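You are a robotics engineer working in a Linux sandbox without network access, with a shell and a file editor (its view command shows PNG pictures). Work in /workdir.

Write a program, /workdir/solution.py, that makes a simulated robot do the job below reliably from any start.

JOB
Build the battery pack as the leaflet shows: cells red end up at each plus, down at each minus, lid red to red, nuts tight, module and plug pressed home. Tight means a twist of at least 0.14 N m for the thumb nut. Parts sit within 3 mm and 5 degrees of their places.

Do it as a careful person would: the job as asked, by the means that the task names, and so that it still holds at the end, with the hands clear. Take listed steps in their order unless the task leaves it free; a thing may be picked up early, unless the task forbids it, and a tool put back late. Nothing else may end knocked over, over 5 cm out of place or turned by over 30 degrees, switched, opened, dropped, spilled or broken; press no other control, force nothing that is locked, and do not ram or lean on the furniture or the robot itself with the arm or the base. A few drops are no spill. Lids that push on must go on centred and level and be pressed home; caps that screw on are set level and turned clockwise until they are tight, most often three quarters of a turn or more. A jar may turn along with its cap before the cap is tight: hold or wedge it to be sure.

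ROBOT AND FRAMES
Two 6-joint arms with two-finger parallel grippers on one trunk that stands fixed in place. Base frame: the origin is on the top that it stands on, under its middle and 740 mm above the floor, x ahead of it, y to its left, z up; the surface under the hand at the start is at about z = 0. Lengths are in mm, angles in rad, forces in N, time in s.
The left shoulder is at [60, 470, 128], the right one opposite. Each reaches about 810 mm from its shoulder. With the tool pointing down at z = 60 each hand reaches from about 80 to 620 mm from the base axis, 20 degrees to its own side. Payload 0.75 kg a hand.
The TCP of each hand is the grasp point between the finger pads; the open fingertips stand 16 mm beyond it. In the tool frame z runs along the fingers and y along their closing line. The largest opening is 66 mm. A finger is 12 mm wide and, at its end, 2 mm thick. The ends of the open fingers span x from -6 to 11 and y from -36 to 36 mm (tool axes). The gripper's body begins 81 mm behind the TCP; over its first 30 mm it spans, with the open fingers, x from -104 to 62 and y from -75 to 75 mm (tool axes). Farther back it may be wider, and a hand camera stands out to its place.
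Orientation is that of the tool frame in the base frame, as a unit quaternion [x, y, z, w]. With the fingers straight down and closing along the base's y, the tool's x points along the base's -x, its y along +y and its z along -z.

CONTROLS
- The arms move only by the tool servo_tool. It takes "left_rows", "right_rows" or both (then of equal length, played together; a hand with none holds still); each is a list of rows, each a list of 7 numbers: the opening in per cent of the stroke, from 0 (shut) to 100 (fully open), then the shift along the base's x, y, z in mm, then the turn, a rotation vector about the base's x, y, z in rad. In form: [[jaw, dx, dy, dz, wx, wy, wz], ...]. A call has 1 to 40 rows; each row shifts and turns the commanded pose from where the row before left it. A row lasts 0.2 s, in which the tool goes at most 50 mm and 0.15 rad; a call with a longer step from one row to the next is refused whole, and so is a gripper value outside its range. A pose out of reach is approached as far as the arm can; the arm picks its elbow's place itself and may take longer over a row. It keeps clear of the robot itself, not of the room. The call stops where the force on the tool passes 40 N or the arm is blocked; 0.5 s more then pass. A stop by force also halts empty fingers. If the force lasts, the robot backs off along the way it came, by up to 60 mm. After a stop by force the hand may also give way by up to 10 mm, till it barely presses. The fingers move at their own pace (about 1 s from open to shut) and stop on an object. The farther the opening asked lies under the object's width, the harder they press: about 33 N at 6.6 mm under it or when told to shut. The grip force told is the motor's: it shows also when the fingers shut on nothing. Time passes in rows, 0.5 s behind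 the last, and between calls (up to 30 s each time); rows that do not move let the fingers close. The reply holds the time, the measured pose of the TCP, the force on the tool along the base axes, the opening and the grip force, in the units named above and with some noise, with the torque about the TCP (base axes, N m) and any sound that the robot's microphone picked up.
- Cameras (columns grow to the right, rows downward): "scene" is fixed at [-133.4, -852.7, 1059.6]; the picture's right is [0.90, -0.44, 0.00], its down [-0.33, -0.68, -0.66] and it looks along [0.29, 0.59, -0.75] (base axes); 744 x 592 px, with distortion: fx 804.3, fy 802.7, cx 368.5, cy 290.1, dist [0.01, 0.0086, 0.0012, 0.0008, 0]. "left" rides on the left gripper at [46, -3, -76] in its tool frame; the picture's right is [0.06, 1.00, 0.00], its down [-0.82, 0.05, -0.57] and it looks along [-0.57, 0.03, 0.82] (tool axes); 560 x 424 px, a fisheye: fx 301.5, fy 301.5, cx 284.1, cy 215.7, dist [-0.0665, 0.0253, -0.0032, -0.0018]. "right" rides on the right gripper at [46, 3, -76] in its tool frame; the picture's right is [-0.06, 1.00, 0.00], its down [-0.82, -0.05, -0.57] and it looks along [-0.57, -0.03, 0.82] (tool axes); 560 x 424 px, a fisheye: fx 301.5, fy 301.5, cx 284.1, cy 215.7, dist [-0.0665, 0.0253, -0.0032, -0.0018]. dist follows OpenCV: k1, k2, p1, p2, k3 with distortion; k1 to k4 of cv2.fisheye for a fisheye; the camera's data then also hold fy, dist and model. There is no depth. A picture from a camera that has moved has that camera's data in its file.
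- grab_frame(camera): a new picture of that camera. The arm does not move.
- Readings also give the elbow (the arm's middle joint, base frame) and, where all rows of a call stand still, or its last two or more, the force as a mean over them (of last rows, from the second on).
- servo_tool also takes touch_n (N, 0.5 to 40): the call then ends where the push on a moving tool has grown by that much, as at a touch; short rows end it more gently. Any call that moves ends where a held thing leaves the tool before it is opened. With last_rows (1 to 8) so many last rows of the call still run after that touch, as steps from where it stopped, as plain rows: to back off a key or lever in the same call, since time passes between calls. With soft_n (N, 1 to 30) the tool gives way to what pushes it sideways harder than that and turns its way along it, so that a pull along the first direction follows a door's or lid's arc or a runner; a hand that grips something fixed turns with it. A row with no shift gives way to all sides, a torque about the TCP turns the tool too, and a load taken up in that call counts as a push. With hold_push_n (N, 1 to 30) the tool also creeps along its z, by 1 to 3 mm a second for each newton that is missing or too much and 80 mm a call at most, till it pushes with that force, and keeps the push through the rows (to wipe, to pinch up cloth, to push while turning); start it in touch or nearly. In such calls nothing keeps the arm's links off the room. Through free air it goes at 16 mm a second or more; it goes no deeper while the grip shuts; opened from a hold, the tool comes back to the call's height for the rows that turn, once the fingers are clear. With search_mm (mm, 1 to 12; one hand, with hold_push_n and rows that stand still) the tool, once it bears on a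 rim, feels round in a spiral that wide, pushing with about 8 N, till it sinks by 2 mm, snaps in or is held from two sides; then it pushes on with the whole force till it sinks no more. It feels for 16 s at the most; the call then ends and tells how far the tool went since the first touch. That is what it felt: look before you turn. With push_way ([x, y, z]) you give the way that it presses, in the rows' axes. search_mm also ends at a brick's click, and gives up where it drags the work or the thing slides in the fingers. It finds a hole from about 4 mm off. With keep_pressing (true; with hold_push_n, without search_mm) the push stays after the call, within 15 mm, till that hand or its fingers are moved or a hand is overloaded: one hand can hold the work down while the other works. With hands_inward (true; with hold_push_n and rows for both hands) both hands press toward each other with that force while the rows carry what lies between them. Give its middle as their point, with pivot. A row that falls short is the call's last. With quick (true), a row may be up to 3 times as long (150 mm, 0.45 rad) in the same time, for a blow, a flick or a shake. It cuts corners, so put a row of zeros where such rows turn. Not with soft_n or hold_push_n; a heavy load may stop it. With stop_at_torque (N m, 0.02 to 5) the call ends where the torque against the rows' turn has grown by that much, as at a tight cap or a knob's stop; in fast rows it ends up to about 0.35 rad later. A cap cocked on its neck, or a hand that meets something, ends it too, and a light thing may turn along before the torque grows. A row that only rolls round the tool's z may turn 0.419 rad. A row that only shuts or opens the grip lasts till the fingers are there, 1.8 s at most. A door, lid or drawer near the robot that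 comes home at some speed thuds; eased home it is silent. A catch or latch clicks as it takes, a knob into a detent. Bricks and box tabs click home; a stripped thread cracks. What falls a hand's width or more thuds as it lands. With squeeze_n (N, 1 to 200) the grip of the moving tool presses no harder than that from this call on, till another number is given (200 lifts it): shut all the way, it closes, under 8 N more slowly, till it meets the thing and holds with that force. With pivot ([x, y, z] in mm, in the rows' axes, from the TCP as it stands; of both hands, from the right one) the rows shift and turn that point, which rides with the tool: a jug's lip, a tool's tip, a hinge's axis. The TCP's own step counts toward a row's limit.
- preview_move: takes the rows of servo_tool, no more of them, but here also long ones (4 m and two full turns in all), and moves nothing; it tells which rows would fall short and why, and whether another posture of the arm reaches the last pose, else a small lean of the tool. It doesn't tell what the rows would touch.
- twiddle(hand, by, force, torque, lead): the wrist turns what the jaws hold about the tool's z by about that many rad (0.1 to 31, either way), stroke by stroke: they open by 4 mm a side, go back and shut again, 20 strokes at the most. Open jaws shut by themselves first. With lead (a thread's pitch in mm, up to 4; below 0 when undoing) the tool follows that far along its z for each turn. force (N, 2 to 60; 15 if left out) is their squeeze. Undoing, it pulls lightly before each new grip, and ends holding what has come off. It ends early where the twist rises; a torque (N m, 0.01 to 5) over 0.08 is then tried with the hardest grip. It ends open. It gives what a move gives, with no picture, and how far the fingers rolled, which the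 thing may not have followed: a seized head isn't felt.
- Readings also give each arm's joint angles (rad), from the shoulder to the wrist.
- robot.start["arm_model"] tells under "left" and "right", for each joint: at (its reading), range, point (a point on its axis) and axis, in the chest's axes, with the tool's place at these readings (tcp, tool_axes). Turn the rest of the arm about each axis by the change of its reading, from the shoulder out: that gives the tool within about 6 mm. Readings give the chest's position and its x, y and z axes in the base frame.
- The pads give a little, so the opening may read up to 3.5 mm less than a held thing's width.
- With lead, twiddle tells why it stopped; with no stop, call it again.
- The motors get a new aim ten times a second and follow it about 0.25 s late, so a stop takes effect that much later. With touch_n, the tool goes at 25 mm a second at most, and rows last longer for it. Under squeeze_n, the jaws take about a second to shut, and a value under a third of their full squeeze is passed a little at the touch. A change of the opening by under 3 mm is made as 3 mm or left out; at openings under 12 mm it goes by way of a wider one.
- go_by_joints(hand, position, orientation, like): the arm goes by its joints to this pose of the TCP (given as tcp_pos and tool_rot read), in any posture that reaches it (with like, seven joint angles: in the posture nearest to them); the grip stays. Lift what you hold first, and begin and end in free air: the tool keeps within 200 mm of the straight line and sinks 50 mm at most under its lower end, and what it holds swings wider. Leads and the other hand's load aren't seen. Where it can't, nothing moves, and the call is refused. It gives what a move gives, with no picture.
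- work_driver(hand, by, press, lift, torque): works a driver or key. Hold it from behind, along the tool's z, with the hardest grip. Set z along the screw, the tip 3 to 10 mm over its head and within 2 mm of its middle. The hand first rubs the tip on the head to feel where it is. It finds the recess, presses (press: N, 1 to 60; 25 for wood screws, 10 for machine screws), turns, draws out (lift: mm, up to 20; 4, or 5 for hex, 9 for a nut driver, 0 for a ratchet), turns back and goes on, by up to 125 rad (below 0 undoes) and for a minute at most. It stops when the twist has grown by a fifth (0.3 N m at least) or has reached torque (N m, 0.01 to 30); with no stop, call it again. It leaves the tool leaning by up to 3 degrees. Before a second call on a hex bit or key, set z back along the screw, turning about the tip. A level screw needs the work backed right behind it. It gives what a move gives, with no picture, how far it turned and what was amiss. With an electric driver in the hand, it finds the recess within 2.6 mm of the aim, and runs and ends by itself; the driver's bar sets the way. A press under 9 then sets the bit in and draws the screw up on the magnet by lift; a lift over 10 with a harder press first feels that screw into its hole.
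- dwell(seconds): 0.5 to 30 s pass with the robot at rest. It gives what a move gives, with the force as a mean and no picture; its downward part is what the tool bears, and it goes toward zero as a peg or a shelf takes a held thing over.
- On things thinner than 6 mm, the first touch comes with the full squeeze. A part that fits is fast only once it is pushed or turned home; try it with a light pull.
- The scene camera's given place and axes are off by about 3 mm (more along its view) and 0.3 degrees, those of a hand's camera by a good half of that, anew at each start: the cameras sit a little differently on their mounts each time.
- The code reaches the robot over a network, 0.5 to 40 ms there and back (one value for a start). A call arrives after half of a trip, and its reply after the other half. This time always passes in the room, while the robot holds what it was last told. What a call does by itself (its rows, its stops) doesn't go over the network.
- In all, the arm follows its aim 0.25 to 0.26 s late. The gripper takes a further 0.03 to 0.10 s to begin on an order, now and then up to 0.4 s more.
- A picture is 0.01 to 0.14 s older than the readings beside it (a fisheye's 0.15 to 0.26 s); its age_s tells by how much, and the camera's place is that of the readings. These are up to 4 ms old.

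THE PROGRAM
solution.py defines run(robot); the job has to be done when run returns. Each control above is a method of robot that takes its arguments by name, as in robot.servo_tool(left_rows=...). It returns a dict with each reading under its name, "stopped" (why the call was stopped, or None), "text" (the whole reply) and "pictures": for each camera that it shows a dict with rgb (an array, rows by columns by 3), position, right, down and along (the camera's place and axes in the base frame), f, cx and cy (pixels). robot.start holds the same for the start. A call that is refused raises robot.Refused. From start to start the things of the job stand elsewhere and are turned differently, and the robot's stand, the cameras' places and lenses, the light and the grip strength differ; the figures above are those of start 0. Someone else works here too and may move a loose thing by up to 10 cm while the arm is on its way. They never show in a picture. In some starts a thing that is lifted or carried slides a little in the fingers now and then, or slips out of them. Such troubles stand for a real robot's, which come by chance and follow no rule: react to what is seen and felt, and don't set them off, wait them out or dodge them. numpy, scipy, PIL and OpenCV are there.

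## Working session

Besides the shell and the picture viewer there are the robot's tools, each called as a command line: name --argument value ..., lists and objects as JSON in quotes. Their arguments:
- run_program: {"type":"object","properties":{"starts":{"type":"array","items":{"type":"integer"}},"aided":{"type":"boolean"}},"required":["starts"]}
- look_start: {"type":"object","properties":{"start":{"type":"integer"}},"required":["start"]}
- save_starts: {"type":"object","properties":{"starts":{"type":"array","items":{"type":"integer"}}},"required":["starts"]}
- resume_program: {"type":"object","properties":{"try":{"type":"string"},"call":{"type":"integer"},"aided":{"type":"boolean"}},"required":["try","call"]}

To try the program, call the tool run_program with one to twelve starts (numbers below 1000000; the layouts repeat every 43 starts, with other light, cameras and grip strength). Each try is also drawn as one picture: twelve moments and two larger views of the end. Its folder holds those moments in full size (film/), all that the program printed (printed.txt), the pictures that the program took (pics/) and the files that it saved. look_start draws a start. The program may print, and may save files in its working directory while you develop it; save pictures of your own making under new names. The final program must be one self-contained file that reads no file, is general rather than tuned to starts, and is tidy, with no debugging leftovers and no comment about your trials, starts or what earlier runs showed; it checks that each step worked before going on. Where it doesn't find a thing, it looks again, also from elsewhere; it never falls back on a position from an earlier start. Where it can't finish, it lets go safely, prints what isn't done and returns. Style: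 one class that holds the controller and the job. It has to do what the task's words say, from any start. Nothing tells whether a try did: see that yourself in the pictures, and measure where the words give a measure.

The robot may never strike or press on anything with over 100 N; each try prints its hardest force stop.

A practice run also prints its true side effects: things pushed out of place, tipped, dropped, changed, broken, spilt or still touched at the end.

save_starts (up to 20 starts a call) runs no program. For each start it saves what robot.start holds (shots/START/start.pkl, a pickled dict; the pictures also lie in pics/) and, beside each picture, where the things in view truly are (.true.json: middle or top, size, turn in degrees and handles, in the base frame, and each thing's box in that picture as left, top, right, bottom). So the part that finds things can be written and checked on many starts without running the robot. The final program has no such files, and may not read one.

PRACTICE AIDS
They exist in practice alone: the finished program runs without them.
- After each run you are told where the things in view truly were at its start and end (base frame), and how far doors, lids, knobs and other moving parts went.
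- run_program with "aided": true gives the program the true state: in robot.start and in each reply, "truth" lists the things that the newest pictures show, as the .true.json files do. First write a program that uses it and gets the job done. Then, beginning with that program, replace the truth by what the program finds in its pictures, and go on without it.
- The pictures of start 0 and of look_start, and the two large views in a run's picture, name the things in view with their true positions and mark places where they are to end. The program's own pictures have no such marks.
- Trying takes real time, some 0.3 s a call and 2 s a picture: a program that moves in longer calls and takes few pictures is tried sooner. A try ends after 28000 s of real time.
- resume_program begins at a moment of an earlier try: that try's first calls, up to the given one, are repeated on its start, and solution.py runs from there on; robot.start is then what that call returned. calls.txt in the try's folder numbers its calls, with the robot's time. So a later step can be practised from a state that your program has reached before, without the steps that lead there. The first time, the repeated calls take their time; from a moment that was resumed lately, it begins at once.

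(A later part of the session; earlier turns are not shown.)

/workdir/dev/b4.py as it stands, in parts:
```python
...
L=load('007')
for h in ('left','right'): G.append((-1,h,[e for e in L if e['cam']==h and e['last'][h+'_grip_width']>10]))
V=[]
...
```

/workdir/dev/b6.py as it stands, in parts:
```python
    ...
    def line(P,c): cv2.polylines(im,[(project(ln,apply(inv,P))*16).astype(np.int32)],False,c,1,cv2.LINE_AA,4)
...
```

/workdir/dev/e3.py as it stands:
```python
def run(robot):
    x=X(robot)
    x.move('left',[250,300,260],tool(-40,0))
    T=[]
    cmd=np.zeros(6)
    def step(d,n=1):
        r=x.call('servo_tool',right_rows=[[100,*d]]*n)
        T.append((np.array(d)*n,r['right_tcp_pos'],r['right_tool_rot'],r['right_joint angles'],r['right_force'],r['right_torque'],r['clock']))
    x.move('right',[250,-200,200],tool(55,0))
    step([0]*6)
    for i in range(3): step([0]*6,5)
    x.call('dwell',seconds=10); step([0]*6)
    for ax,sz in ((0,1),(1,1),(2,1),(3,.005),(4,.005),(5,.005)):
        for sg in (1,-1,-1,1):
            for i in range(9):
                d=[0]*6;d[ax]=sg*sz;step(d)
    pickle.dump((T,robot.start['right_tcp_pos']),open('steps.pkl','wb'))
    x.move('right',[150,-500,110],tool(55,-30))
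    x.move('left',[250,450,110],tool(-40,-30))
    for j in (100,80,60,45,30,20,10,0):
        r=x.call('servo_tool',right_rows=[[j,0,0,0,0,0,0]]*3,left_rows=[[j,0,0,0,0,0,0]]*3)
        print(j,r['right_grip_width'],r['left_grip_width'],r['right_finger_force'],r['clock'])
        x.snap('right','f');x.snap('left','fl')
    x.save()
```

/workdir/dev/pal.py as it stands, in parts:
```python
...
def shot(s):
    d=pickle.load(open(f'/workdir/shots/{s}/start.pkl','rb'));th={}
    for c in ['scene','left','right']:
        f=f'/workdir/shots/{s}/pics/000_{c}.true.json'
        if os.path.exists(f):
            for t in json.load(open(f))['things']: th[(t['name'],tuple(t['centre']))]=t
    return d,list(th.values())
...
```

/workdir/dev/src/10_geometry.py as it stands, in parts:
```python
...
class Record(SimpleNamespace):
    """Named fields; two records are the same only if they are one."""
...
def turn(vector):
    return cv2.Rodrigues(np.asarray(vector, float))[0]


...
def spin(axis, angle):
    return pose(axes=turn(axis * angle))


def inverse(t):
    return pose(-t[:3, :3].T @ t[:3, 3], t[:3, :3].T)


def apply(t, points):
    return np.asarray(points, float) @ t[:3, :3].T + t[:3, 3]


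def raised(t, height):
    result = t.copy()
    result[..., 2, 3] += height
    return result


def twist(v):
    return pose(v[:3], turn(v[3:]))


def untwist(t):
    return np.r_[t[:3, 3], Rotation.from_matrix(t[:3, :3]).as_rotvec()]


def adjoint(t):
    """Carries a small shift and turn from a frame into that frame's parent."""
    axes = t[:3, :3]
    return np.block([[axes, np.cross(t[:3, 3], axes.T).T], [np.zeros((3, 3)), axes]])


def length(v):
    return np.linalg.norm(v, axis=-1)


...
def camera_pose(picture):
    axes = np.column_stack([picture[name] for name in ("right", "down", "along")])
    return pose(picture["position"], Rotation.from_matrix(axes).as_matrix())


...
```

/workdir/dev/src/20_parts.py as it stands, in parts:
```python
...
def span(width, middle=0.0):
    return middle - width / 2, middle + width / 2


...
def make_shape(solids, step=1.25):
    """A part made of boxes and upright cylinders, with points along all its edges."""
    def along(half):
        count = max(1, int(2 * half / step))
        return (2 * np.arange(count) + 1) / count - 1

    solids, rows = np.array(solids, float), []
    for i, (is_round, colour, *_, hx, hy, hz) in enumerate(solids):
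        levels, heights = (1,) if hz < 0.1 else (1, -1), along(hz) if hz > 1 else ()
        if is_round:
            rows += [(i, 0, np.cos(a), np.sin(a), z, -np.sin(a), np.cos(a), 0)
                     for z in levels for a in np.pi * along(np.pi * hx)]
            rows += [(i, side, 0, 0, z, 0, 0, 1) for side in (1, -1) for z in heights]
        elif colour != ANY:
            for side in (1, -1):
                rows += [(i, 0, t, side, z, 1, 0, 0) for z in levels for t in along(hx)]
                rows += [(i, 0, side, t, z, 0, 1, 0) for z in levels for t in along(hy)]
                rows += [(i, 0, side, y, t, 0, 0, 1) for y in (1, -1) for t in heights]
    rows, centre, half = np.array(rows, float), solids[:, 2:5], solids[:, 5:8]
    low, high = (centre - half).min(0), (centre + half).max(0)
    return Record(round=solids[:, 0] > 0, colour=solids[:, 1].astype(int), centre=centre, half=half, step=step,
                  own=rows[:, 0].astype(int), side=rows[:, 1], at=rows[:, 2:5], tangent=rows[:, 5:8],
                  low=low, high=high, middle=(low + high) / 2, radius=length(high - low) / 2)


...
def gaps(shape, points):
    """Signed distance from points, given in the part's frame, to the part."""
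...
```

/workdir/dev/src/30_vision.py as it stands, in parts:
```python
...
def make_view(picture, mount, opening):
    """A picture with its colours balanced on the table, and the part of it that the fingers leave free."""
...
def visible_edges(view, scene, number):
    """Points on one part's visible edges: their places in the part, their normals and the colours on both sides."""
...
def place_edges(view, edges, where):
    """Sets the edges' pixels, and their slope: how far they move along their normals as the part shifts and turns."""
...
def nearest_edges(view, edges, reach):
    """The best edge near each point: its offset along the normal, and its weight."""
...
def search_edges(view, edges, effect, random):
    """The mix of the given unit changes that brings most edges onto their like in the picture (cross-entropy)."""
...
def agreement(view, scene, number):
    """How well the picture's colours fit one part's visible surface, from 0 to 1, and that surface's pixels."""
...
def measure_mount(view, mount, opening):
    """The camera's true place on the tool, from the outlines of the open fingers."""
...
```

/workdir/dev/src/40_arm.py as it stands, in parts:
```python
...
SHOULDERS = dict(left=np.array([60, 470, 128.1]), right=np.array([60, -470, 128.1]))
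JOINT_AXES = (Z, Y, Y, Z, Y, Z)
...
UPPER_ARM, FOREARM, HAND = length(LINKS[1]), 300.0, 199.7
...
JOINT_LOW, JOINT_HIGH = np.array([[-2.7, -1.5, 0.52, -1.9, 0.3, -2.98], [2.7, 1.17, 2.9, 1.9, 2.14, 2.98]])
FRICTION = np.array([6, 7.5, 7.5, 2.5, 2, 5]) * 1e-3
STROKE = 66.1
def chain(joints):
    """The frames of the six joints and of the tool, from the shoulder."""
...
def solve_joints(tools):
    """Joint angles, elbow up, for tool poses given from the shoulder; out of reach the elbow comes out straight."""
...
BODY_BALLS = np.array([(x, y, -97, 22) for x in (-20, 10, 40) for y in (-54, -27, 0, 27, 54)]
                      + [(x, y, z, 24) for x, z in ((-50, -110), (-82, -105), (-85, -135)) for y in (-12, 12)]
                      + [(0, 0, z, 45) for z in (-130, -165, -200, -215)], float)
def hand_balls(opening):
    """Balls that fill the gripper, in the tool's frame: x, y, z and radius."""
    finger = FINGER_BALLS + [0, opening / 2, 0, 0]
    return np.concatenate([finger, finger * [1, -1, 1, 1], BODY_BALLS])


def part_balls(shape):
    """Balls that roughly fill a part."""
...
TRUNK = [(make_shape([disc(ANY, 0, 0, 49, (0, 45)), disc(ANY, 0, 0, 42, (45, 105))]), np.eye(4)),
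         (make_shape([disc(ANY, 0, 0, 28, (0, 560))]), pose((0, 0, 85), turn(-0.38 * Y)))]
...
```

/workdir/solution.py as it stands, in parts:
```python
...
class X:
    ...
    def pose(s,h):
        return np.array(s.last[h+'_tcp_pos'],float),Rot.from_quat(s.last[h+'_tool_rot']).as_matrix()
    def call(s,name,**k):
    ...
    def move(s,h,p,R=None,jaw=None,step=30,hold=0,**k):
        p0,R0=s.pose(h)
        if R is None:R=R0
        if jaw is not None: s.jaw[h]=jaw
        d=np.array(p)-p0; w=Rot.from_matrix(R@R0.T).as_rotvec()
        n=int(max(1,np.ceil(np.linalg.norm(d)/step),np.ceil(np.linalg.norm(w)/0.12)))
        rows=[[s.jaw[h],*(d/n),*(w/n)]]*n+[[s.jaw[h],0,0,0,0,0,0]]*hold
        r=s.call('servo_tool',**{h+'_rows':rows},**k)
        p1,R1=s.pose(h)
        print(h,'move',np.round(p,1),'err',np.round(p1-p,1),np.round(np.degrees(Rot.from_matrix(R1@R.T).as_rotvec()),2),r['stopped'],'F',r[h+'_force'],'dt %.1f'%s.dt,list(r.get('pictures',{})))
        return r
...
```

```bash
cd /workdir/dev/src
cat > 50_state.py <<'E'


# ---------------------------------------------------------------- the controller and the job

KINDS = ["cradle", "stand", *["cell"] * 6, "spacer", "lid", "nut", "nut", "module", "plug"]
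# Spread of an arm's errors: joint offsets, shift and turn of its foot, and what is left at the tool in any posture.
ARM_SPREAD = np.array([0.02, 0.008, 0.008, 0.05, 0.025, 0.03, 4, 4, 3, 0.007, 0.007, 0.003,
                       0.5, 0.5, 0.5, 0.004, 0.004, 0.002])


class Setback(Exception):
    """A step did not go as meant; the job takes stock and tries again."""


class PackBuilder:
    def __init__(self, robot):
        self.robot, self.random = robot, np.random.default_rng(0)
        self.hands = [self.make_hand(name, slice(18 * i, 18 * i + 18)) for i, name in enumerate(SHOULDERS)]
        self.parts = [Record(kind=kind, shape=SHAPES[kind], slot=slice(36 + 6 * i, 42 + 6 * i), parent=None, local=None,
                             seat=None, match=0.0) for i, kind in enumerate(KINDS)]
        self.cradle, self.stand = self.parts[:2]
        self.covariance = np.diag(np.r_[ARM_SPREAD, ARM_SPREAD, np.zeros(6 * len(KINDS))] ** 2)
        self.fixtures = list(TRUNK)

    def make_hand(self, name, slot):
        start, shoulder = self.robot.start, SHOULDERS[name]
        picture, opening = start["pictures"][name], start[name + "_grip_width"]
        tool = pose(start[name + "_tcp_pos"], Rotation.from_quat(start[name + "_tool_rot"]).as_matrix())
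        joints, given = solve_joints(pose(-shoulder) @ tool), inverse(tool) @ camera_pose(picture)
        return Record(name=name, shoulder=shoulder, slot=slot, error=np.zeros(18), given_mount=given,
                      mount=measure_mount(make_view(picture, given, opening), given, opening), joints=joints,
                      command=joints, lag=np.c_[np.zeros(6), FRICTION], opening=opening, jaw=100.0, held=None,
                      lag_doubt=np.tile(np.diag([0.005, 0.002]) ** 2, (6, 1, 1)))

    # ------------------------------------------------------------ where things are

    def known(self, kind=None):
        return [part for part in self.parts if part.local is not None and kind in (None, part.kind)]

    @staticmethod
    def foot(hand):
        return pose(hand.shoulder, np.eye(3)) @ twist(hand.error[6:12])

    def tool_at(self, hand, joints):
        """Where the tool truly is at these readings of the joints."""
        return self.foot(hand) @ chain(joints + hand.error[:6])[-1] @ twist(hand.error[12:])

    def joints_for(self, hand, tools):
        return solve_joints(inverse(self.foot(hand)) @ tools @ inverse(twist(hand.error[12:]))) - hand.error[:6]

    def where(self, thing):
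        if thing in self.hands:
            return self.tool_at(thing, thing.joints)
        return np.eye(4) if thing is None else self.where(thing.parent) @ thing.local

    def motion(self, thing):
        """How each entry of the filter's state shifts and turns a hand or a part, in the base frame."""
        if thing is None:
            return np.zeros((6, len(self.covariance)))
        if thing in self.hands:
            result, foot = self.motion(None), self.foot(thing)
            axes = [adjoint(foot @ frame)[:, 3:] @ axis for frame, axis in zip(chain(thing.joints), JOINT_AXES)]
            result[:, thing.slot] = np.column_stack([*axes, adjoint(foot), adjoint(self.where(thing))])
        else:
            result = self.motion(thing.parent)
            result[:, thing.slot] = adjoint(self.where(thing))
        return result

    def link(self, hand, part):
        """How each entry of the state moves a part against a hand's camera, in the part's frame."""
        return adjoint(inverse(self.where(part))) @ (self.motion(part) - self.motion(hand))

    def loosen(self, part, shift, yaw, rise=0.0, tilt=0.0):
        """Allows that a part has moved by about so much: along the table, about the upright, up, and out of level."""
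        axes = np.kron(np.eye(2), self.where(part)[:3, :3])
        spread = axes.T @ np.diag([shift, shift, rise, tilt, tilt, yaw]) ** 2 @ axes
        if part.kind in ("cell", "nut"):
            spread[5] = spread[:, 5] = 0
        self.covariance[part.slot, part.slot] += spread

    def assign(self, part, parent, where, spread, seat=None):
        """Takes a part to be at this pose, on or in the parent (the table is None), whatever was known before."""
        part.local, part.parent, part.seat = inverse(self.where(parent)) @ where, parent, seat
        self.covariance[part.slot] = self.covariance[:, part.slot] = 0
        self.loosen(part, *spread)

    def set_joints(self, hand, joints):
        """Takes new readings; what is left of the arm's error fades as its posture changes."""
        keep, rest = np.exp(-length(joints - hand.joints) / 0.7), slice(hand.slot.start + 12, hand.slot.stop)
        self.covariance[rest] *= keep
        self.covariance[:, rest] *= keep
        self.covariance[rest, rest] += np.diag((1 - keep ** 2) * ARM_SPREAD[12:] ** 2)
        hand.error[12:] *= keep
        hand.joints = joints

    def scene(self):
        return [(part.shape, self.where(part)) for part in self.known()] + self.fixtures

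    # ------------------------------------------------------------ looking

    def picture(self, hand):
        picture = self.robot.grab_frame(camera=hand.name)["pictures"][hand.name]
        self.set_joints(hand, solve_joints(pose(-hand.shoulder) @ camera_pose(picture) @ inverse(hand.given_mount)))
        view = make_view(picture, hand.mount, hand.opening)
        view.hand, view.camera = hand, self.where(hand) @ hand.mount
        return view

    def look(self, hand):
        view = self.picture(hand)
        for part in self.known():
            self.loosen(part, 0.05, 0.0005)
        self.refine(view)
        return view

    def edges_in(self, view, parts):
        scene, known = self.scene(), self.known()
        edges = {part: visible_edges(view, scene, known.index(part)) for part in parts}
        return {part: found for part, found in edges.items() if len(found.point) >= 8}

    def refine(self, view, parts=None):
        """Fits arm and parts to a picture, and notes for each part what share of its edges was found there."""
        hand, known = view.hand, self.known()
        errors, locals_ = [other.error.copy() for other in self.hands], [part.local for part in known]

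        def change_by(change):
            for other, error in zip(self.hands, errors):
                other.error = error + change[other.slot]
            for part, local in zip(known, locals_):
                part.local = local @ twist(change[part.slot])
            view.camera = self.where(hand) @ hand.mount

        view.camera = self.where(hand) @ hand.mount
        for part in parts or known:
            part.match = 0.0
        parts = [part for part in parts or known if length(self.where(part)[:3, 3] - view.camera[:3, 3]) < 480]
        change, (values, vectors) = np.zeros(len(self.covariance)), np.linalg.eigh(self.covariance)
        root = vectors * np.sqrt(values.clip(0))
        edges = self.edges_in(view, parts)
        for group in [parts, *[[part] for part in parts]]:
            for scale in (1.0, 0.3):
                step, rest = self.search(view, {part: edges[part] for part in group if part in edges}, scale * root)
                if step is None:
                    break
                change += step
                change_by(change)
                edges = {part: found for part, found in edges.items() if part not in group}
                edges.update(self.edges_in(view, group))
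                searched = rest / scale
            if group is parts and (step is not None or scale < 1):
                root = searched
        covariance = self.covariance
        for reach in (4, 2, 2):
            change, covariance = self.settle(view, edges, change, reach)
            change_by(change)
            if reach == 4:
                edges = self.edges_in(view, parts)
            else:
                edges = {part: found for part, found in edges.items() if part.match > 0.25}
        self.covariance = (covariance + covariance.T) / 2

    def search(self, view, edges, root):
        """A wide search along the changes that move these edges most; gives the change and the spread that is left."""
        if not edges:
            return None, root
        for part, found in edges.items():
            place_edges(view, found, self.where(part))
        effect = np.concatenate([found.slope @ self.link(view.hand, part) for part, found in edges.items()]) @ root
        few = slice(None, None, 1 + len(effect) // 400)
        ways, sizes, mixes = np.linalg.svd(effect[few], full_matrices=False)
        count = min(6, (sizes > 0.7 * np.sqrt(len(ways))).sum())
        if not count:
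            return None, root
        joined = Record(**{name: np.concatenate([getattr(found, name) for found in edges.values()])[few]
                           for name in ("pixel", "normal", "colours")})
        basis = root @ mixes[:count].T
        mix = search_edges(view, joined, ways[:, :count] * sizes[:count], self.random)
        return basis @ mix, root - basis @ mixes[:count]

    def settle(self, view, edges, change, reach):
        """One robust update of the filter from the edges nearest to where they are expected."""
        measures = [(part, place_edges(view, found, self.where(part)).slope, self.link(view.hand, part),
                     *nearest_edges(view, found, reach)) for part, found in edges.items()]
        step, size = np.zeros(len(change)), len(change)
        for scale in (reach / 2, reach / 3, reach / 4):
            information, pull = np.zeros((size, size)), np.zeros(size)
            for part, slope, link, offset, weight in measures:
                miss = offset - slope @ (link @ step)
                part.match = np.mean((abs(miss) < 1) & (weight > 0.1))
                weighted = slope.T * (2 * weight / (1 + (miss / scale) ** 2))
                flaw = 0.05 + 0.0008 * length(self.where(part)[:3, 3] - view.camera[:3, 3])
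                flaws = np.repeat([flaw, flaw / part.shape.radius], 3) ** 2
                weighted = link.T @ np.linalg.solve(np.eye(6) + weighted @ slope * flaws, weighted)
                information, pull = information + weighted @ slope @ link, pull + weighted @ offset
            covariance = np.linalg.solve(np.eye(size) + self.covariance @ information, self.covariance)
            step = covariance @ (pull + information @ change) - change
        return change + step, covariance

    def fits(self, view, part):
        return agreement(view, self.scene(), self.known().index(part))[0]

E
cat > 55_motion.py <<'E'
    # ------------------------------------------------------------ moving

    def call(self, control, **arguments):
        reply = getattr(self.robot, control)(**arguments)
        for hand in self.hands:
            axes = Rotation.from_quat(reply[hand.name + "_tool_rot"]).as_matrix()
            joints = solve_joints(pose(reply[hand.name + "_tcp_pos"] - hand.shoulder, axes))
            if length(joints - hand.joints) > 0.004 or hand.name in str(arguments):
                self.set_joints(hand, joints)
            hand.opening = reply[hand.name + "_grip_width"]
        return reply

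    def lose_command(self, hand):
        """After a stop or a skill, the arm's commanded pose is known only roughly."""
        hand.command = hand.joints + hand.lag[:, 0]
        hand.lag_doubt[:, 0, 0] += 0.01 ** 2

    def send(self, hand, aims, **options):
        """Commands these joint angles, one a row."""
        for first in range(0, len(aims), 40):
            batch = aims[first:first + 40]
            tools = np.array([chain(joints)[-1] for joints in (hand.command, *batch)])
            turns = Rotation.from_matrix(tools[1:, :3, :3] @ tools[:-1, :3, :3].transpose(0, 2, 1)).as_rotvec()
            rows = np.c_[np.full(len(batch), hand.jaw), np.diff(tools[:, :3, 3], axis=0), turns]
            reply = self.call("servo_tool", **{hand.name + "_rows": rows.tolist()}, **options)
            hand.command = batch[-1]
            if reply["stopped"]:
                self.lose_command(hand)
                raise Setback(f"the {hand.name} arm was stopped: {reply['stopped']}")
        return reply

    def drive(self, hand, path, speed=180.0, free=True):
        """Takes the joints along a path, leading each by its friction; in free air the arm's lag is learnt."""
        points = np.array([hand.joints, *path])
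        points = np.concatenate([points[:1], *[np.linspace(a, b, 2 + int(length(b - a) / 0.05))[1:]
                                               for a, b in zip(points, points[1:])]])
        tools = np.array([chain(joints)[-1] for joints in points])
        cost = np.maximum.reduce([length(np.diff(tools[:, :3, 3], axis=0)), 330 * abs(np.diff(points, axis=0)).max(1),
                                  330 * length(np.diff(tools[:, :3, :3], axis=0).reshape(-1, 9)) / np.sqrt(2)])
        done = np.r_[0, np.cumsum(cost + 1e-9)]
        count = int(np.ceil(1.25 * done[-1] / (0.2 * speed))) + (done[-1] > 4)
        share = np.linspace(0, 1, count + 1)
        share -= np.sin(2 * np.pi * share) / (8 * np.pi)
        stops = np.column_stack([np.interp(share * done[-1], done, column) for column in points.T])
        ways = np.sign(np.diff(stops, axis=0)) * (abs(np.diff(stops, axis=0)) > 3e-4 / count)
        droop, friction = hand.lag.T
        aims = [stops[0] + friction * ways[0], *(stops[1:] + friction * ways)]
        reply = self.send(hand, np.array([*aims, aims[-1], stops[-1]]) + droop)
        if free:
            self.learn_lag(hand, stops[-1] - hand.joints, ways[-1], length(stops[-1] - stops[0]))
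        return reply

    @staticmethod
    def learn_lag(hand, short, way, distance):
        """Each joint ends short by its droop and by its friction along its way: a small Kalman filter a joint."""
        hand.lag_doubt += np.diag([0.002, 0.0007]) ** 2 * (min(distance, 1) + 0.01)
        for j in np.flatnonzero(way):
            sense, doubt = np.array([1, way[j]]), hand.lag_doubt[j]
            gain = doubt @ sense / (sense @ doubt @ sense + 0.001 ** 2)
            hand.lag[j] += gain * short[j]
            hand.lag_doubt[j] = doubt - np.outer(gain, sense @ doubt)
        hand.lag[:, 1] = hand.lag[:, 1].clip(0, 3 * FRICTION)

    def glide(self, hand, tool, speed=60.0, free=True):
        """Moves the tool along a straight line."""
        start = self.where(hand)
        way = untwist(inverse(start) @ tool)
        shares = np.linspace(0, 1, 2 + int(length(way[:3]) / 10))[1:]
        path = self.joints_for(hand, np.array([start @ twist(way * share) for share in shares]))
        if (path < JOINT_LOW - 0.2).any() or (abs(path) > 3.04).any():
            raise Setback(f"out of the {hand.name} arm's reach")
        return self.drive(hand, path, speed, free)

    def miss(self, hand, tool, lever):
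        """How far the tool is from a pose, at the worst of the points within the lever's length."""
        way = untwist(inverse(tool) @ self.where(hand))
        return length(way[:3]) + lever * length(way[3:]) / 2

    def reach(self, hand, tool, tolerance, lever=50.0):
        for _ in range(5):
            self.glide(hand, tool)
            if self.miss(hand, tool, lever) < tolerance:
                break

    def set_jaw(self, hand, opening, **options):
        hand.jaw = float(np.clip(100 * opening / STROKE, 0, 100))
        return self.send(hand, np.array([hand.command] * 2), **options)

E
cat > 60_plan.py <<'E'
    # ------------------------------------------------------------ keeping clear

    def arm_balls(self, hand, joints):
        """Balls that fill an arm's two long links, in the base frame."""
        frames = [self.foot(hand) @ frame for frame in chain(joints + hand.error[:6])]
        centres = np.concatenate([np.linspace(frames[a][:3, 3], frames[b][:3, 3], 7)[1:] for a, b in ((1, 2), (2, 4))])
        return np.c_[centres, np.repeat([55, 42], 6)][2:]

    def clearance(self, hand, centres, radii, ignore=()):
        """For each set of balls, its least gap to the parts, the fixtures and the other arm (not to the table)."""
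        least = np.full(len(centres), 60.0)
        parts = [(part.shape, self.where(part)) for part in self.known() if part not in ignore]
        for shape, where in parts + self.fixtures:
            local = apply(inverse(where), centres)
            near = length(np.maximum(abs(local - shape.middle) - (shape.high - shape.middle), 0)) - radii < least[:, None]
            gap = np.full(near.shape, np.inf)
            gap[near] = gaps(shape, local[near])
            least = np.minimum(least, (gap - radii).min(1))
        other = self.hands[hand is self.hands[0]]
        balls = np.r_[self.arm_balls(other, other.joints), [[*apply(self.where(other), (0, 0, -90)), 125]]]
        for ball in balls:
            least = np.minimum(least, (length(centres - ball[:3]) - radii).min(1) - ball[3])
        return least

    def carried_balls(self, hand):
        balls = hand_balls(hand.opening)
        if hand.held:
            load = part_balls(hand.held.shape)
            balls = np.r_[balls, np.c_[apply(hand.held.local, load[:, :3]), load[:, 3]]]
        return balls

    def passable(self, hand, path):
        """Whether the arm keeps its distance along a path; near the ends, no more than it has there."""
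        points = np.array([hand.joints, *path])
        if ((points[1:-1] < JOINT_LOW) | (points[1:-1] > JOINT_HIGH)).any():
            return False
        points = np.concatenate([np.linspace(a, b, 3 + int(length(b - a) / 0.05)) for a, b in zip(points, points[1:])])
        balls, tools = self.carried_balls(hand), np.array([self.tool_at(hand, joints) for joints in points])
        links = np.array([self.arm_balls(hand, joints) for joints in points])
        centres = np.concatenate([[apply(tool, balls[:, :3]) for tool in tools], links[..., :3]], 1)
        radii = np.r_[balls[:, 3], links[0, :, 3]]
        gap = np.minimum(self.clearance(hand, centres, radii, [hand.held]), (centres[..., 2] - radii).min(1))
        done = np.r_[0, np.cumsum(length(np.diff(centres[:, :len(balls)], axis=0)).max(1))]
        needed = np.minimum(np.minimum(gap[0] + 0.1 * done, gap[-1] + 0.1 * (done[-1] - done)) - 2, 22)
        return (gap >= needed).all()

    def lifted(self, hand, joints, height, draw_in=0.0):
        """The posture with the same turn of the tool in which hand and load are at least so high, within reach."""
        tool, balls = self.tool_at(hand, joints), self.carried_balls(hand)
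        tool = raised(tool, max(0.0, height - (apply(tool, balls[:, :3])[:, 2] - balls[:, 3]).min()))
        wrist = apply(tool, -HAND * Z) - hand.shoulder
        out = length(wrist[:2])
        tool[:2, 3] -= wrist[:2] * (1 - min(max(out - draw_in, 230), np.sqrt(585 ** 2 - wrist[2] ** 2)) / out)
        return self.joints_for(hand, tool).clip(JOINT_LOW, JOINT_HIGH)

    def route(self, hand, goal):
        """A clear path to a posture; a long one leads high over the table, where something may have been moved to."""
        start = hand.joints
        if length(self.tool_at(hand, goal)[:2, 3] - self.where(hand)[:2, 3]) < 60 and self.passable(hand, [goal]):
            return [goal]
        for height, draw_in in ((120, 0), (150, 0), (130, 60), (190, 30), (190, 120)):
            path = [self.lifted(hand, start, height, draw_in), self.lifted(hand, goal, height, draw_in), goal]
            if self.passable(hand, path):
                return path
        for _ in range(60):
            ends = [self.lifted(hand, joints, *self.random.uniform((90, 0), (220, 150))) for joints in (start, goal)]
            middle = (ends[0] + ends[1]) / 2 + self.random.normal(0, [0.4, 0.3, 0.3, 0.3, 0.3, 0.8])
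            path = [ends[0], self.lifted(hand, middle.clip(JOINT_LOW, JOINT_HIGH), 130), ends[1], goal]
            if self.passable(hand, path):
                return path
        raise Setback(f"no clear way for the {hand.name} arm")

    def park(self, hand):
        if length(hand.joints - PARKED) > 0.1:
            self.drive(hand, self.route(hand, PARKED))

    def travel(self, hand, tool):
        self.park(self.hands[hand is self.hands[0]])
        self.drive(hand, self.route(hand, self.joints_for(hand, tool)))

    # ------------------------------------------------------------ choosing grasps

    def grasp_costs(self, part, places, grasps, spread):
        """For each hand, grasp and place of a part, how awkward it is to hold it there, and the best of its equals."""
        equals = EQUALS[part.kind]
        tools = np.array(places)[None, :, None] @ equals @ np.array([grasp.tool for grasp in grasps])[:, None, None]
        level = (abs(tools[..., 2, 1]) < 0.13) & (tools[..., 2, 2] < -0.45)
        costs = np.full((2, *level.shape), np.inf)
        for hand, cost in zip(self.hands, costs):
            if not level.any():
                break
            joints = np.stack([self.joints_for(hand, raised(tools[level], height)) for height in (0, 35)])
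            room = np.minimum(joints - JOINT_LOW, JOINT_HIGH - joints).min(0)
            strain = (0.3 * (1 - room / 0.25).clip(0) ** 2).sum(1) + 0.02 * abs(joints[0, :, 5])
            cost[level] = np.where(room.min(1) > 0, strain + 0.3 * (1 + tools[level][:, 2, 2]), np.inf)
            for grasp, some, tool in zip(grasps, cost, tools):
                within, balls = np.isfinite(some), hand_balls(grasp.width + spread)
                balls[-len(BODY_BALLS):, 3] += 6
                centres = balls[:, :3] @ tool[within][:, :3, :3].transpose(0, 2, 1) + tool[within][:, None, :3, 3]
                gap, above = np.zeros(len(centres)), (centres[..., 2] - balls[:, 3]).min(1) > 0.5
                gap[above] = self.clearance(hand, centres[above], balls[:, 3], [part])
                some[within] += np.where(gap > 0.5, grasp.cost + 1 / gap.clip(0.5), np.inf)
        return costs.min(-1), costs.argmin(-1)

E
cat >> 40_arm.py <<'E'
PARKED = np.array([0, -0.35, 1.9, 0, 1.59, 0])
E
cat > 45_grasps.py <<'E'


# ---------------------------------------------------------------- grasps

def make_grasp(centre, approach, closing, width, depth, cost, ahead=4.0):
    """The tool's pose in a part's frame that has the part's centre of grip so far ahead of and beyond the TCP."""
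    axes = np.column_stack([np.cross(closing, approach), closing, approach])
    return Record(tool=pose(centre - axes @ (ahead, 0, depth), axes), width=width, cost=cost)


def leaning(closing, degrees):
    return turn(np.radians(degrees) * closing) @ -Z


def fan(centre, closings, width, depth, leans, cost=0.0):
    """Grasps that lean from straight down by these angles about the closing line."""
    return [make_grasp(np.array(centre), leaning(closing, lean), closing, width, depth,
                       cost + 0.3 * (min(abs(lean), 180 - abs(lean)) / 45) ** 2) for closing in closings for lean in leans]


def flipped(grasps):
    return [Record(tool=spin(Y, np.pi) @ grasp.tool, width=grasp.width, cost=grasp.cost) for grasp in grasps]


CELL_GRASPS = fan((0, 0, 18), [Y], 18, 3, (0, 12, -12, 24, -24, 36, -36)) + fan((0, 0, 19), [Y], 18, 11, (35, -35, 45, -45, 55, -55), 0.5)
GRASPS = dict(
    cell=CELL_GRASPS + flipped(CELL_GRASPS),
    spacer=fan((0, 0, 6.5), [Y, -Y], 30, 11, (0, 10, -10, 20, -20)),
    lid=fan((8, 0, 6.5), [Y, -Y], 30, 11, (0, 10, -10, 20, -20)),
    nut=[make_grasp(11.5 * Z, -Z, Y, 20.2, 6, 0, 0)],
    module=fan((-5, 0, 14.5), [Y, -Y], 12.5, 12, (0, 10, -10, 20, -20)),
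    plug=fan((0, 0, 15.5), [X, -X], 18.6, 13.5, (0, 35, -35, 45, -45, 55, -55)))
# The turns after which a part is as before.
EQUALS = {kind: np.array([spin(Z, 2 * np.pi * i / count) for i in range(count)])
          for kind, count in dict(cell=24, nut=24, spacer=2, plug=2, lid=1, module=1).items()}
E
cat > ../hooks.py <<'E'


# ================= development hooks
import pickle, time, sys, os, traceback
np.set_printoptions(precision=2, suppress=True, linewidth=200)
TRUE_KIND={'cell cradle':'cradle','teal cell':'cell','yellow cell spacer':'spacer','contact lid':'lid','thumb nut':'nut','blue protection module':'module','orange link plug':'plug','cell stand':'stand'}
class Tap:
    def __init__(s,robot): s.r=robot; s.start=robot.start; s.Refused=robot.Refused; s.n=0; s.log=[]; s.truth=robot.start.get('truth'); s.f=open('log.txt','w'); s.t0=time.time()
    def say(s,*a):
        print(s.n,*a,file=s.f,flush=True)
    def __getattr__(s,name):
        def f(**k):
            r=getattr(s.r,name)(**k); s.n+=1; s.last=r
            if r.get('truth'): s.truth=r['truth']
            s.log.append((s.n,name,k,{a:b for a,b in r.items() if a!='pictures'}))
            if r.get('stopped') or 'sound' in r.get('text','') or name not in('servo_tool','grab_frame'):
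                s.say('!',name,[l for l in r['text'].split('\n') if not l.startswith(('left_','right_','chest','clock'))],r.get('stopped'))
            return r
        return f
def true_pose(t):
    k=TRUE_KIND[t['name']];R=turn([0,0,np.radians(t['yaw'])])@turn([np.radians(t['tilt']),0,0]);c=np.array(t['centre'],float)
    if k=='cell': c[2]=np.mean(t['foot_top_z']);return pose(c,R)
    if k=='plug': return pose(c-R[:,2]*16,R)
    return pose([c[0],c[1],t['foot_top_z'][0]],R)
class Dev(PackBuilder):
    def say(s,*a): s.robot.say(*a)
    def dump(s):
        return pickle.dumps(({k:v for k,v in s.__dict__.items() if k!='robot'},s.robot.n))
    def keep(s,tag):
        open(f'ck_{s.robot.n}.pkl','wb').write(s.dump());s.say('== checkpoint',tag)
    def picture(s,hand):
        v=super().picture(hand);open(f'pre_{s.robot.n}.pkl','wb').write(s.dump());return v
    def refine(s,view,parts=None):
        t=time.time();c=view.camera.copy();super().refine(view,parts);d=untwist(inverse(c)@view.camera)
        s.say('  fit',view.hand.name[0],'%.1fmm %.2fdeg'%(length(d[:3]),np.degrees(length(d[3:]))),' '.join('%s%d:%.2f'%(p.kind[:2],s.parts.index(p),p.match) for p in s.known() if p.match>0),'%.1fs'%(time.time()-t))
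        open(f'post_{s.robot.n}.pkl','wb').write(s.dump())
    def from_truth(s):
        th={}
        for t in s.robot.start['truth']+s.robot.grab_frame(camera='scene')['truth']: th[(t['name'],tuple(t['centre']))]=t
        for t in sorted(th.values(),key=lambda t:'stand' not in t['name']):
            if 'leaflet' in t['name'] and 'battery' in t['name']:
                T=pose(t['centre'][:2]+[0],turn([0,0,np.radians(t['yaw'])]))@pose((0,-96.5,0),turn(-.47*X))
                s.fixtures.append((make_shape([box(ANY,span(420),(0,100),(0,300))]),T))
            k=TRUE_KIND.get(t['name'])
            if not k: continue
            p=[p for p in s.parts if p.kind==k and p.local is None][0];T=true_pose(t)
            if k=='cell' and T[2,3]>20:
                l=apply(inverse(s.where(s.stand)),T[:3,3]);x,y=min(STAND_HOLES,key=lambda h:length(l[:2]-h))
                s.assign(p,s.stand,s.where(s.stand)@pose((x,y,37.5))@spin(X,np.radians(t['tilt'])),(.4,0,.2,.01),(x,y))
            else: s.assign(p,None,T,(1,.02 if k!='cell' else .3,.1,.002))
def run(robot):
    import __main__
    sys.modules.setdefault(Record.__module__,__main__)
    if not hasattr(sys.modules[Record.__module__],'Record'): sys.modules[Record.__module__].Record=Record
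    tap=Tap(robot)
    try:
        if RESUME:
            b=Dev.__new__(Dev);d,tap.n=pickle.load(open(RESUME,'rb'));b.__dict__.update(d);b.robot=tap
        else: b=Dev(tap)
        experiment(b)
    except Exception:
        tap.say(traceback.format_exc());print(traceback.format_exc()[-600:])
    pickle.dump(tap.log,open('calls.pkl','wb'));print('calls',tap.n,'real %.0f s'%(time.time()-tap.t0))
E
cat > ../build.sh <<'E'
#!/bin/bash
# build.sh experiment.py [resume-file]
cd /workdir/dev
cat src/*.py > lib.py
if [ "$1" = final ]; then cp lib.py ../solution.py; exit; fi
cat hooks.py >> lib.py
( cat lib.py; echo "RESUME='$2'"; cat $1 ) > ../solution.py
python -m py_compile ../solution.py
E
chmod +x ../build.sh
cat > ../x1.py <<'E'
def experiment(b):
    b.from_truth();L,R=b.hands
    for h in b.hands: b.look(h)
    for h in b.hands: b.park(h)
    down=pose(axes=np.diag([-1.,1,-1]))
    for h,parts in ((R,[b.cradle]+b.known('lid')),(L,[b.cradle,b.stand])):
        for p in parts:
            c=b.where(p)[:3,3];a=np.arctan2(*(c-h.shoulder)[1::-1])
            for yaw,tilt in ((0,15),(1.2,0)):
                T=pose(c)@spin(Z,a)@spin(Y,-np.radians(tilt))@spin(Z,yaw)@down@pose((0,0,-150))
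                if (b.joints_for(h,T)<JOINT_LOW).any(): continue
                b.travel(h,T);b.say('travel miss',untwist(inverse(T)@b.where(h))*[1,1,1,1e3,1e3,1e3]);b.look(h)
        T=raised(T,-20)
        for k in range(12):
            T2=pose(b.random.normal(0,[1,1,1] if k%2 else [3,3,10]))@T
            out=[]
            for j in range(3):
                b.glide(h,T2);e=untwist(inverse(T2)@b.where(h));out.append('%.2f/%.1f'%(length(e[:3]),1e3*length(e[3:])))
            b.say('glide',out,(h.lag*1e3).round(1).T.tolist())
        b.say('err',h.error[:6]*57,h.error[6:9],h.error[9:12]*57)
    b.keep('cal')
    # the left camera looks at the right gripper
    T=pose((250,-30,150))@spin(Z,0)@down;b.drive(L,b.route(L,PARKED));b.drive(R,b.route(R,b.joints_for(R,T)))
    T=pose((250,250,200))@spin(Z,-np.pi/2)@spin(Y,-.7)@down;b.drive(L,b.route(L,b.joints_for(L,T)));b.picture(L)
    r=b.robot.preview_move(right_rows=[[100,0,0,10,0,0,0]])
E
../build.sh x1.py
```

```text
(no output)
```

run_program --starts '[4]' --aided true

```text
start 4: the program ran to its end; ended at 0 s after 1 calls; force stops 0; side effects: none; picture: runs/009_start4/film.png
truly, at the start (base frame, mm): cell cradle middle [246.0, 34.0, 45.0], turned -90.0 degrees; teal cell middle [184.0, 251.0, 38.0], turned -65.0 degrees; teal cell middle [131.0, 268.0, 38.0], turned -15.0 degrees; teal cell middle [164.0, 200.0, 38.0], turned 35.0 degrees; teal cell middle [148.0, 234.0, 38.0], turned 85.0 degrees; teal cell middle [289.0, 329.0, 9.0], turned 11.0 degrees; teal cell middle [200.0, 217.0, 38.0], turned -175.0 degrees; yellow cell spacer middle [119.0, -115.0, 6.0], turned -44.0 degrees; contact lid middle [282.0, -250.0, 10.0], turned -81.0 degrees; thumb nut middle [324.0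, -80.0, 8.0], turned 117.0 degrees; thumb nut middle [340.0, -219.0, 8.0], turned -103.0 degrees; blue protection module middle [287.0, 454.0, 9.0], turned 109.0 degrees; orange link plug middle [464.0, -217.0, 6.0], turned -162.0 degrees; battery pack leaflet middle [550.0, 44.0, 133.0], turned -94.0 degrees; cell stand middle [166.0, 243.0, 10.0], turned -65.0 degrees
truly, at the end (base frame, mm): cell cradle middle [246.0, 34.0, 45.0], turned -90.0 degrees; teal cell middle [184.0, 251.0, 38.0], turned -65.0 degrees; teal cell middle [131.0, 268.0, 38.0], turned -15.0 degrees; teal cell middle [164.0, 200.0, 38.0], turned 35.0 degrees; teal cell middle [148.0, 234.0, 38.0], turned 85.0 degrees; teal cell middle [289.0, 329.0, 9.0], turned 11.0 degrees; teal cell middle [200.0, 217.0, 38.0], turned -175.0 degrees; yellow cell spacer middle [119.0, -115.0, 6.0], turned -44.0 degrees; contact lid middle [282.0, -250.0, 10.0], turned -81.0 degrees; thumb nut middle [324.0, -80.0, 8.0], turned 117.0 degrees; thumb nut middle [340.0, -219.0, 8.0], turned -103.0 degrees; blue protection module middle [287.0, 454.0, 9.0], turned 109.0 degrees; orange link plug middle [464.0, -217.0, 6.0], turned -162.0 degrees; battery pack leaflet middle [550.0, 44.0, 133.0], turned -94.0 degrees; cell stand middle [166.0, 243.0, 10.0], turned -65.0 degrees
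le "solution.py", line 1023, in run
    experiment(b)
    ~~~~~~~~~~^^^
  File "solution.py", line 1029, in experiment
    b.from_truth();L,R=b.hands
    ~~~~~~~~~~~~^^
  File "solution.py", line 1006, in from_truth
    s.fixtures.append((make_shape([box(ANY,span(420),(0,100),(0,300))]),T))
                       ~~~~~~~~~~^^^^^^^^^^^^^^^^^^^^^^^^^^^^^^^^^^^^^^
  File "solution.py", line 151, in make_shape
    own=rows[:, 0].astype(int), side=rows[:, 1], at=rows[:, 2:5], tangent=rows[:, 5:8],
        ~~~~^^^^^^
IndexError: too many indices for array: array is 1-dimensional, but 2 were indexed

calls 1 real 1 s
```

```bash
cd /workdir/dev; sed -i 's|rows, centre, half = np.array(rows, float), solids|rows, centre, half = np.reshape(rows, (-1, 8)), solids|' src/20_parts.py
cat > fake.py <<'E'
# kinematic stand-in for the robot: for crash tests only
import sys,os,pickle,json,importlib.util,numpy as np
from scipy.spatial.transform import Rotation
def load_solution(path='/workdir/solution.py'):
    sp=importlib.util.spec_from_file_location('solution',path);m=importlib.util.module_from_spec(sp);sys.modules['solution']=m;sp.loader.exec_module(m);return m
def shot(s):
    d=pickle.load(open(f'/workdir/shots/{s}/start.pkl','rb'));th={}
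    for c in ['scene','left','right']:
        f=f'/workdir/shots/{s}/pics/000_{c}.true.json'
        if os.path.exists(f):
            for t in json.load(open(f))['things']: th[(t['name'],tuple(t['centre']))]=t
    d['truth']=list(th.values());return d
class Fake:
    class Refused(Exception): pass
    def __init__(s,n,m):
        s.start=shot(n);s.m=m;s.T={h:m.pose(s.start[h+'_tcp_pos'],Rotation.from_quat(s.start[h+'_tool_rot']).as_matrix()) for h in('left','right')};s.w={h:66.1 for h in s.T}
        s.M={h:m.inverse(s.T[h])@m.camera_pose(s.start['pictures'][h]) for h in s.T};s.rows=0
    def reply(s):
        r=dict(stopped=None,text='')
        for h,T in s.T.items(): r.update({h+'_tcp_pos':T[:3,3].copy(),h+'_tool_rot':Rotation.from_matrix(T[:3,:3]).as_quat(),h+'_grip_width':s.w[h],h+'_force':np.zeros(3),h+'_torque':np.zeros(3),h+'_finger_force':0})
        return r
    def servo_tool(s,**k):
        for h in s.T:
            for r in k.get(h+'_rows',[]):
                assert np.linalg.norm(r[1:4])<=50 and np.linalg.norm(r[4:])<=.15,r
                s.T[h]=s.m.pose(s.T[h][:3,3]+r[1:4],s.m.turn(r[4:])@s.T[h][:3,:3]);s.w[h]=r[0]*.661;s.rows+=1
        return s.reply()
    def preview_move(s,**k): return dict(text='')
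    def grab_frame(s,camera):
        p=dict(s.start['pictures'][camera])
        if camera!='scene':
            C=s.T[camera]@s.M[camera];p.update(position=C[:3,3],right=C[:3,0],down=C[:3,1],along=C[:3,2])
        return dict(pictures={camera:p},truth=[],text='')
if __name__=='__main__':
    os.makedirs('/tmp/fake',exist_ok=True);os.chdir('/tmp/fake');m=load_solution();m.run(Fake(int(sys.argv[1]),m))
E
./build.sh x1.py; export OMP_NUM_THREADS=1; python fake.py 4; head -20 /tmp/fake/log.txt
```

```text
calls 99 real 2 s
2   fit l 6.7mm 3.76deg cr0:0.80 st1:0.87 ce6:0.96 nu10:0.88 mo12:0.71 0.2s
3   fit r 6.9mm 3.67deg cr0:0.91 li9:0.68 nu10:0.83 nu11:0.83 pl13:0.93 0.1s
6 travel miss [-0.   -0.    0.   -0.04  0.04 -0.01]
7   fit r 0.0mm 0.00deg cr0:0.02 st1:0.04 ce7:0.11 0.2s
8 travel miss [-0.   -0.    0.   -0.    0.01 -0.  ]
9   fit r 0.0mm 0.00deg cr0:0.02 ce5:0.23 sp8:0.01 0.3s
10 travel miss [-0. -0.  0. -0.  0. -0.]
11   fit r 0.0mm 0.00deg li9:0.01 0.1s
12 travel miss [-0. -0.  0. -0.  0. -0.]
13   fit r 0.0mm 0.00deg cr0:0.00 sp8:0.03 li9:0.03 0.1s
16 glide ['0.00/0.0', '0.00/0.0', '0.00/0.0'] [[0.0, -0.0, 0.0, -0.0, 0.0, -0.0], [6.0, 7.5, 7.5, 2.5, 2.0, 5.0]]
19 glide ['0.00/0.0', '0.00/0.0', '0.00/0.0'] [[0.0, -0.0, 0.0, -0.0, 0.0, -0.0], [6.0, 7.5, 7.5, 2.5, 2.0, 5.0]]
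22 glide ['0.00/0.0', '0.00/0.0', '0.00/0.0'] [[-0.0, -0.0, 0.0, -0.0, 0.0, -0.0], [6.0, 7.5, 7.5, 2.5, 2.0, 5.0]]
25 glide ['0.00/0.0', '0.00/0.0', '0.00/0.0'] [[0.0, -0.0, 0.0, -0.0, 0.0, -0.0], [6.0, 7.5, 7.5, 2.5, 2.0, 5.0]]
28 glide ['0.00/0.0', '0.00/0.0', '0.00/0.0'] [[0.0, -0.0, 0.0, -0.0, 0.0, -0.0], [6.0, 7.5, 7.5, 2.5, 2.0, 5.0]]
31 glide ['0.00/0.0', '0.00/0.0', '0.00/0.0'] [[0.0, -0.0, 0.0, -0.0, 0.0, -0.0], [6.0, 7.5, 7.5, 2.5, 2.0, 5.0]]
34 glide ['0.00/0.0', '0.00/0.0', '0.00/0.0'] [[0.0, -0.0, 0.0, -0.0, 0.0, -0.0], [6.0, 7.5, 7.5, 2.5, 2.0, 5.0]]
37 glide ['0.00/0.0', '0.00/0.0', '0.00/0.0'] [[0.0, -0.0, 0.0, -0.0, 0.0, -0.0], [6.0, 7.5, 7.5, 2.5, 2.0, 5.0]]
40 glide ['0.00/0.0', '0.00/0.0', '0.00/0.0'] [[0.0, -0.0, 0.0, -0.0, 0.0, -0.0], [6.0, 7.5, 7.5, 2.5, 2.0, 5.0]]
43 glide ['0.00/0.0', '0.00/0.0', '0.00/0.0'] [[-0.0, -0.0, 0.0, -0.0, 0.0, -0.0], [6.0, 7.5, 7.5, 2.5, 2.0, 5.0]]
```

run_program --starts '[4]' --aided true

```text
start 4: the program ran to its end; ended at 171 s after 99 calls; force stops 0; side effects: none; picture: runs/010_start4/film.png
truly, at the start (base frame, mm): cell cradle middle [246.0, 34.0, 45.0], turned -90.0 degrees; teal cell middle [184.0, 251.0, 38.0], turned -65.0 degrees; teal cell middle [131.0, 268.0, 38.0], turned -15.0 degrees; teal cell middle [164.0, 200.0, 38.0], turned 35.0 degrees; teal cell middle [148.0, 234.0, 38.0], turned 85.0 degrees; teal cell middle [289.0, 329.0, 9.0], turned 11.0 degrees; teal cell middle [200.0, 217.0, 38.0], turned -175.0 degrees; yellow cell spacer middle [119.0, -115.0, 6.0], turned -44.0 degrees; contact lid middle [282.0, -250.0, 10.0], turned -81.0 degrees; thumb nut middle [324.0, -80.0, 8.0], turned 117.0 degrees; thumb nut middle [340.0, -219.0, 8.0],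 turned -103.0 degrees; blue protection module middle [287.0, 454.0, 9.0], turned 109.0 degrees; orange link plug middle [464.0, -217.0, 6.0], turned -162.0 degrees; battery pack leaflet middle [550.0, 44.0, 133.0], turned -94.0 degrees; cell stand middle [166.0, 243.0, 10.0], turned -65.0 degrees
truly, at the end (base frame, mm): cell cradle middle [246.0, 34.0, 45.0], turned -90.0 degrees; teal cell middle [184.0, 251.0, 38.0], turned -65.0 degrees; teal cell middle [131.0, 268.0, 38.0], turned -15.0 degrees; teal cell middle [164.0, 200.0, 38.0], turned 35.0 degrees; teal cell middle [148.0, 234.0, 38.0], turned 85.0 degrees; teal cell middle [289.0, 329.0, 9.0], turned 11.0 degrees; teal cell middle [200.0, 217.0, 38.0], turned -175.0 degrees; yellow cell spacer middle [119.0, -115.0, 6.0], turned -44.0 degrees; contact lid middle [282.0, -250.0, 10.0], turned -81.0 degrees; thumb nut middle [324.0, -80.0, 8.0], turned 117.0 degrees; thumb nut middle [340.0, -219.0, 8.0], turned -103.0 degrees; blue protection module middle [287.0, 454.0, 9.0], turned 109.0 degrees; orange link plug middle [464.0, -217.0, 6.0], turned -162.0 degrees; cell stand middle [166.0, 243.0, 10.0], turned -65.0 degrees; battery pack leaflet middle [550.0, 44.0, 133.0], turned -94.0 degrees
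calls 99 real 72 s
```

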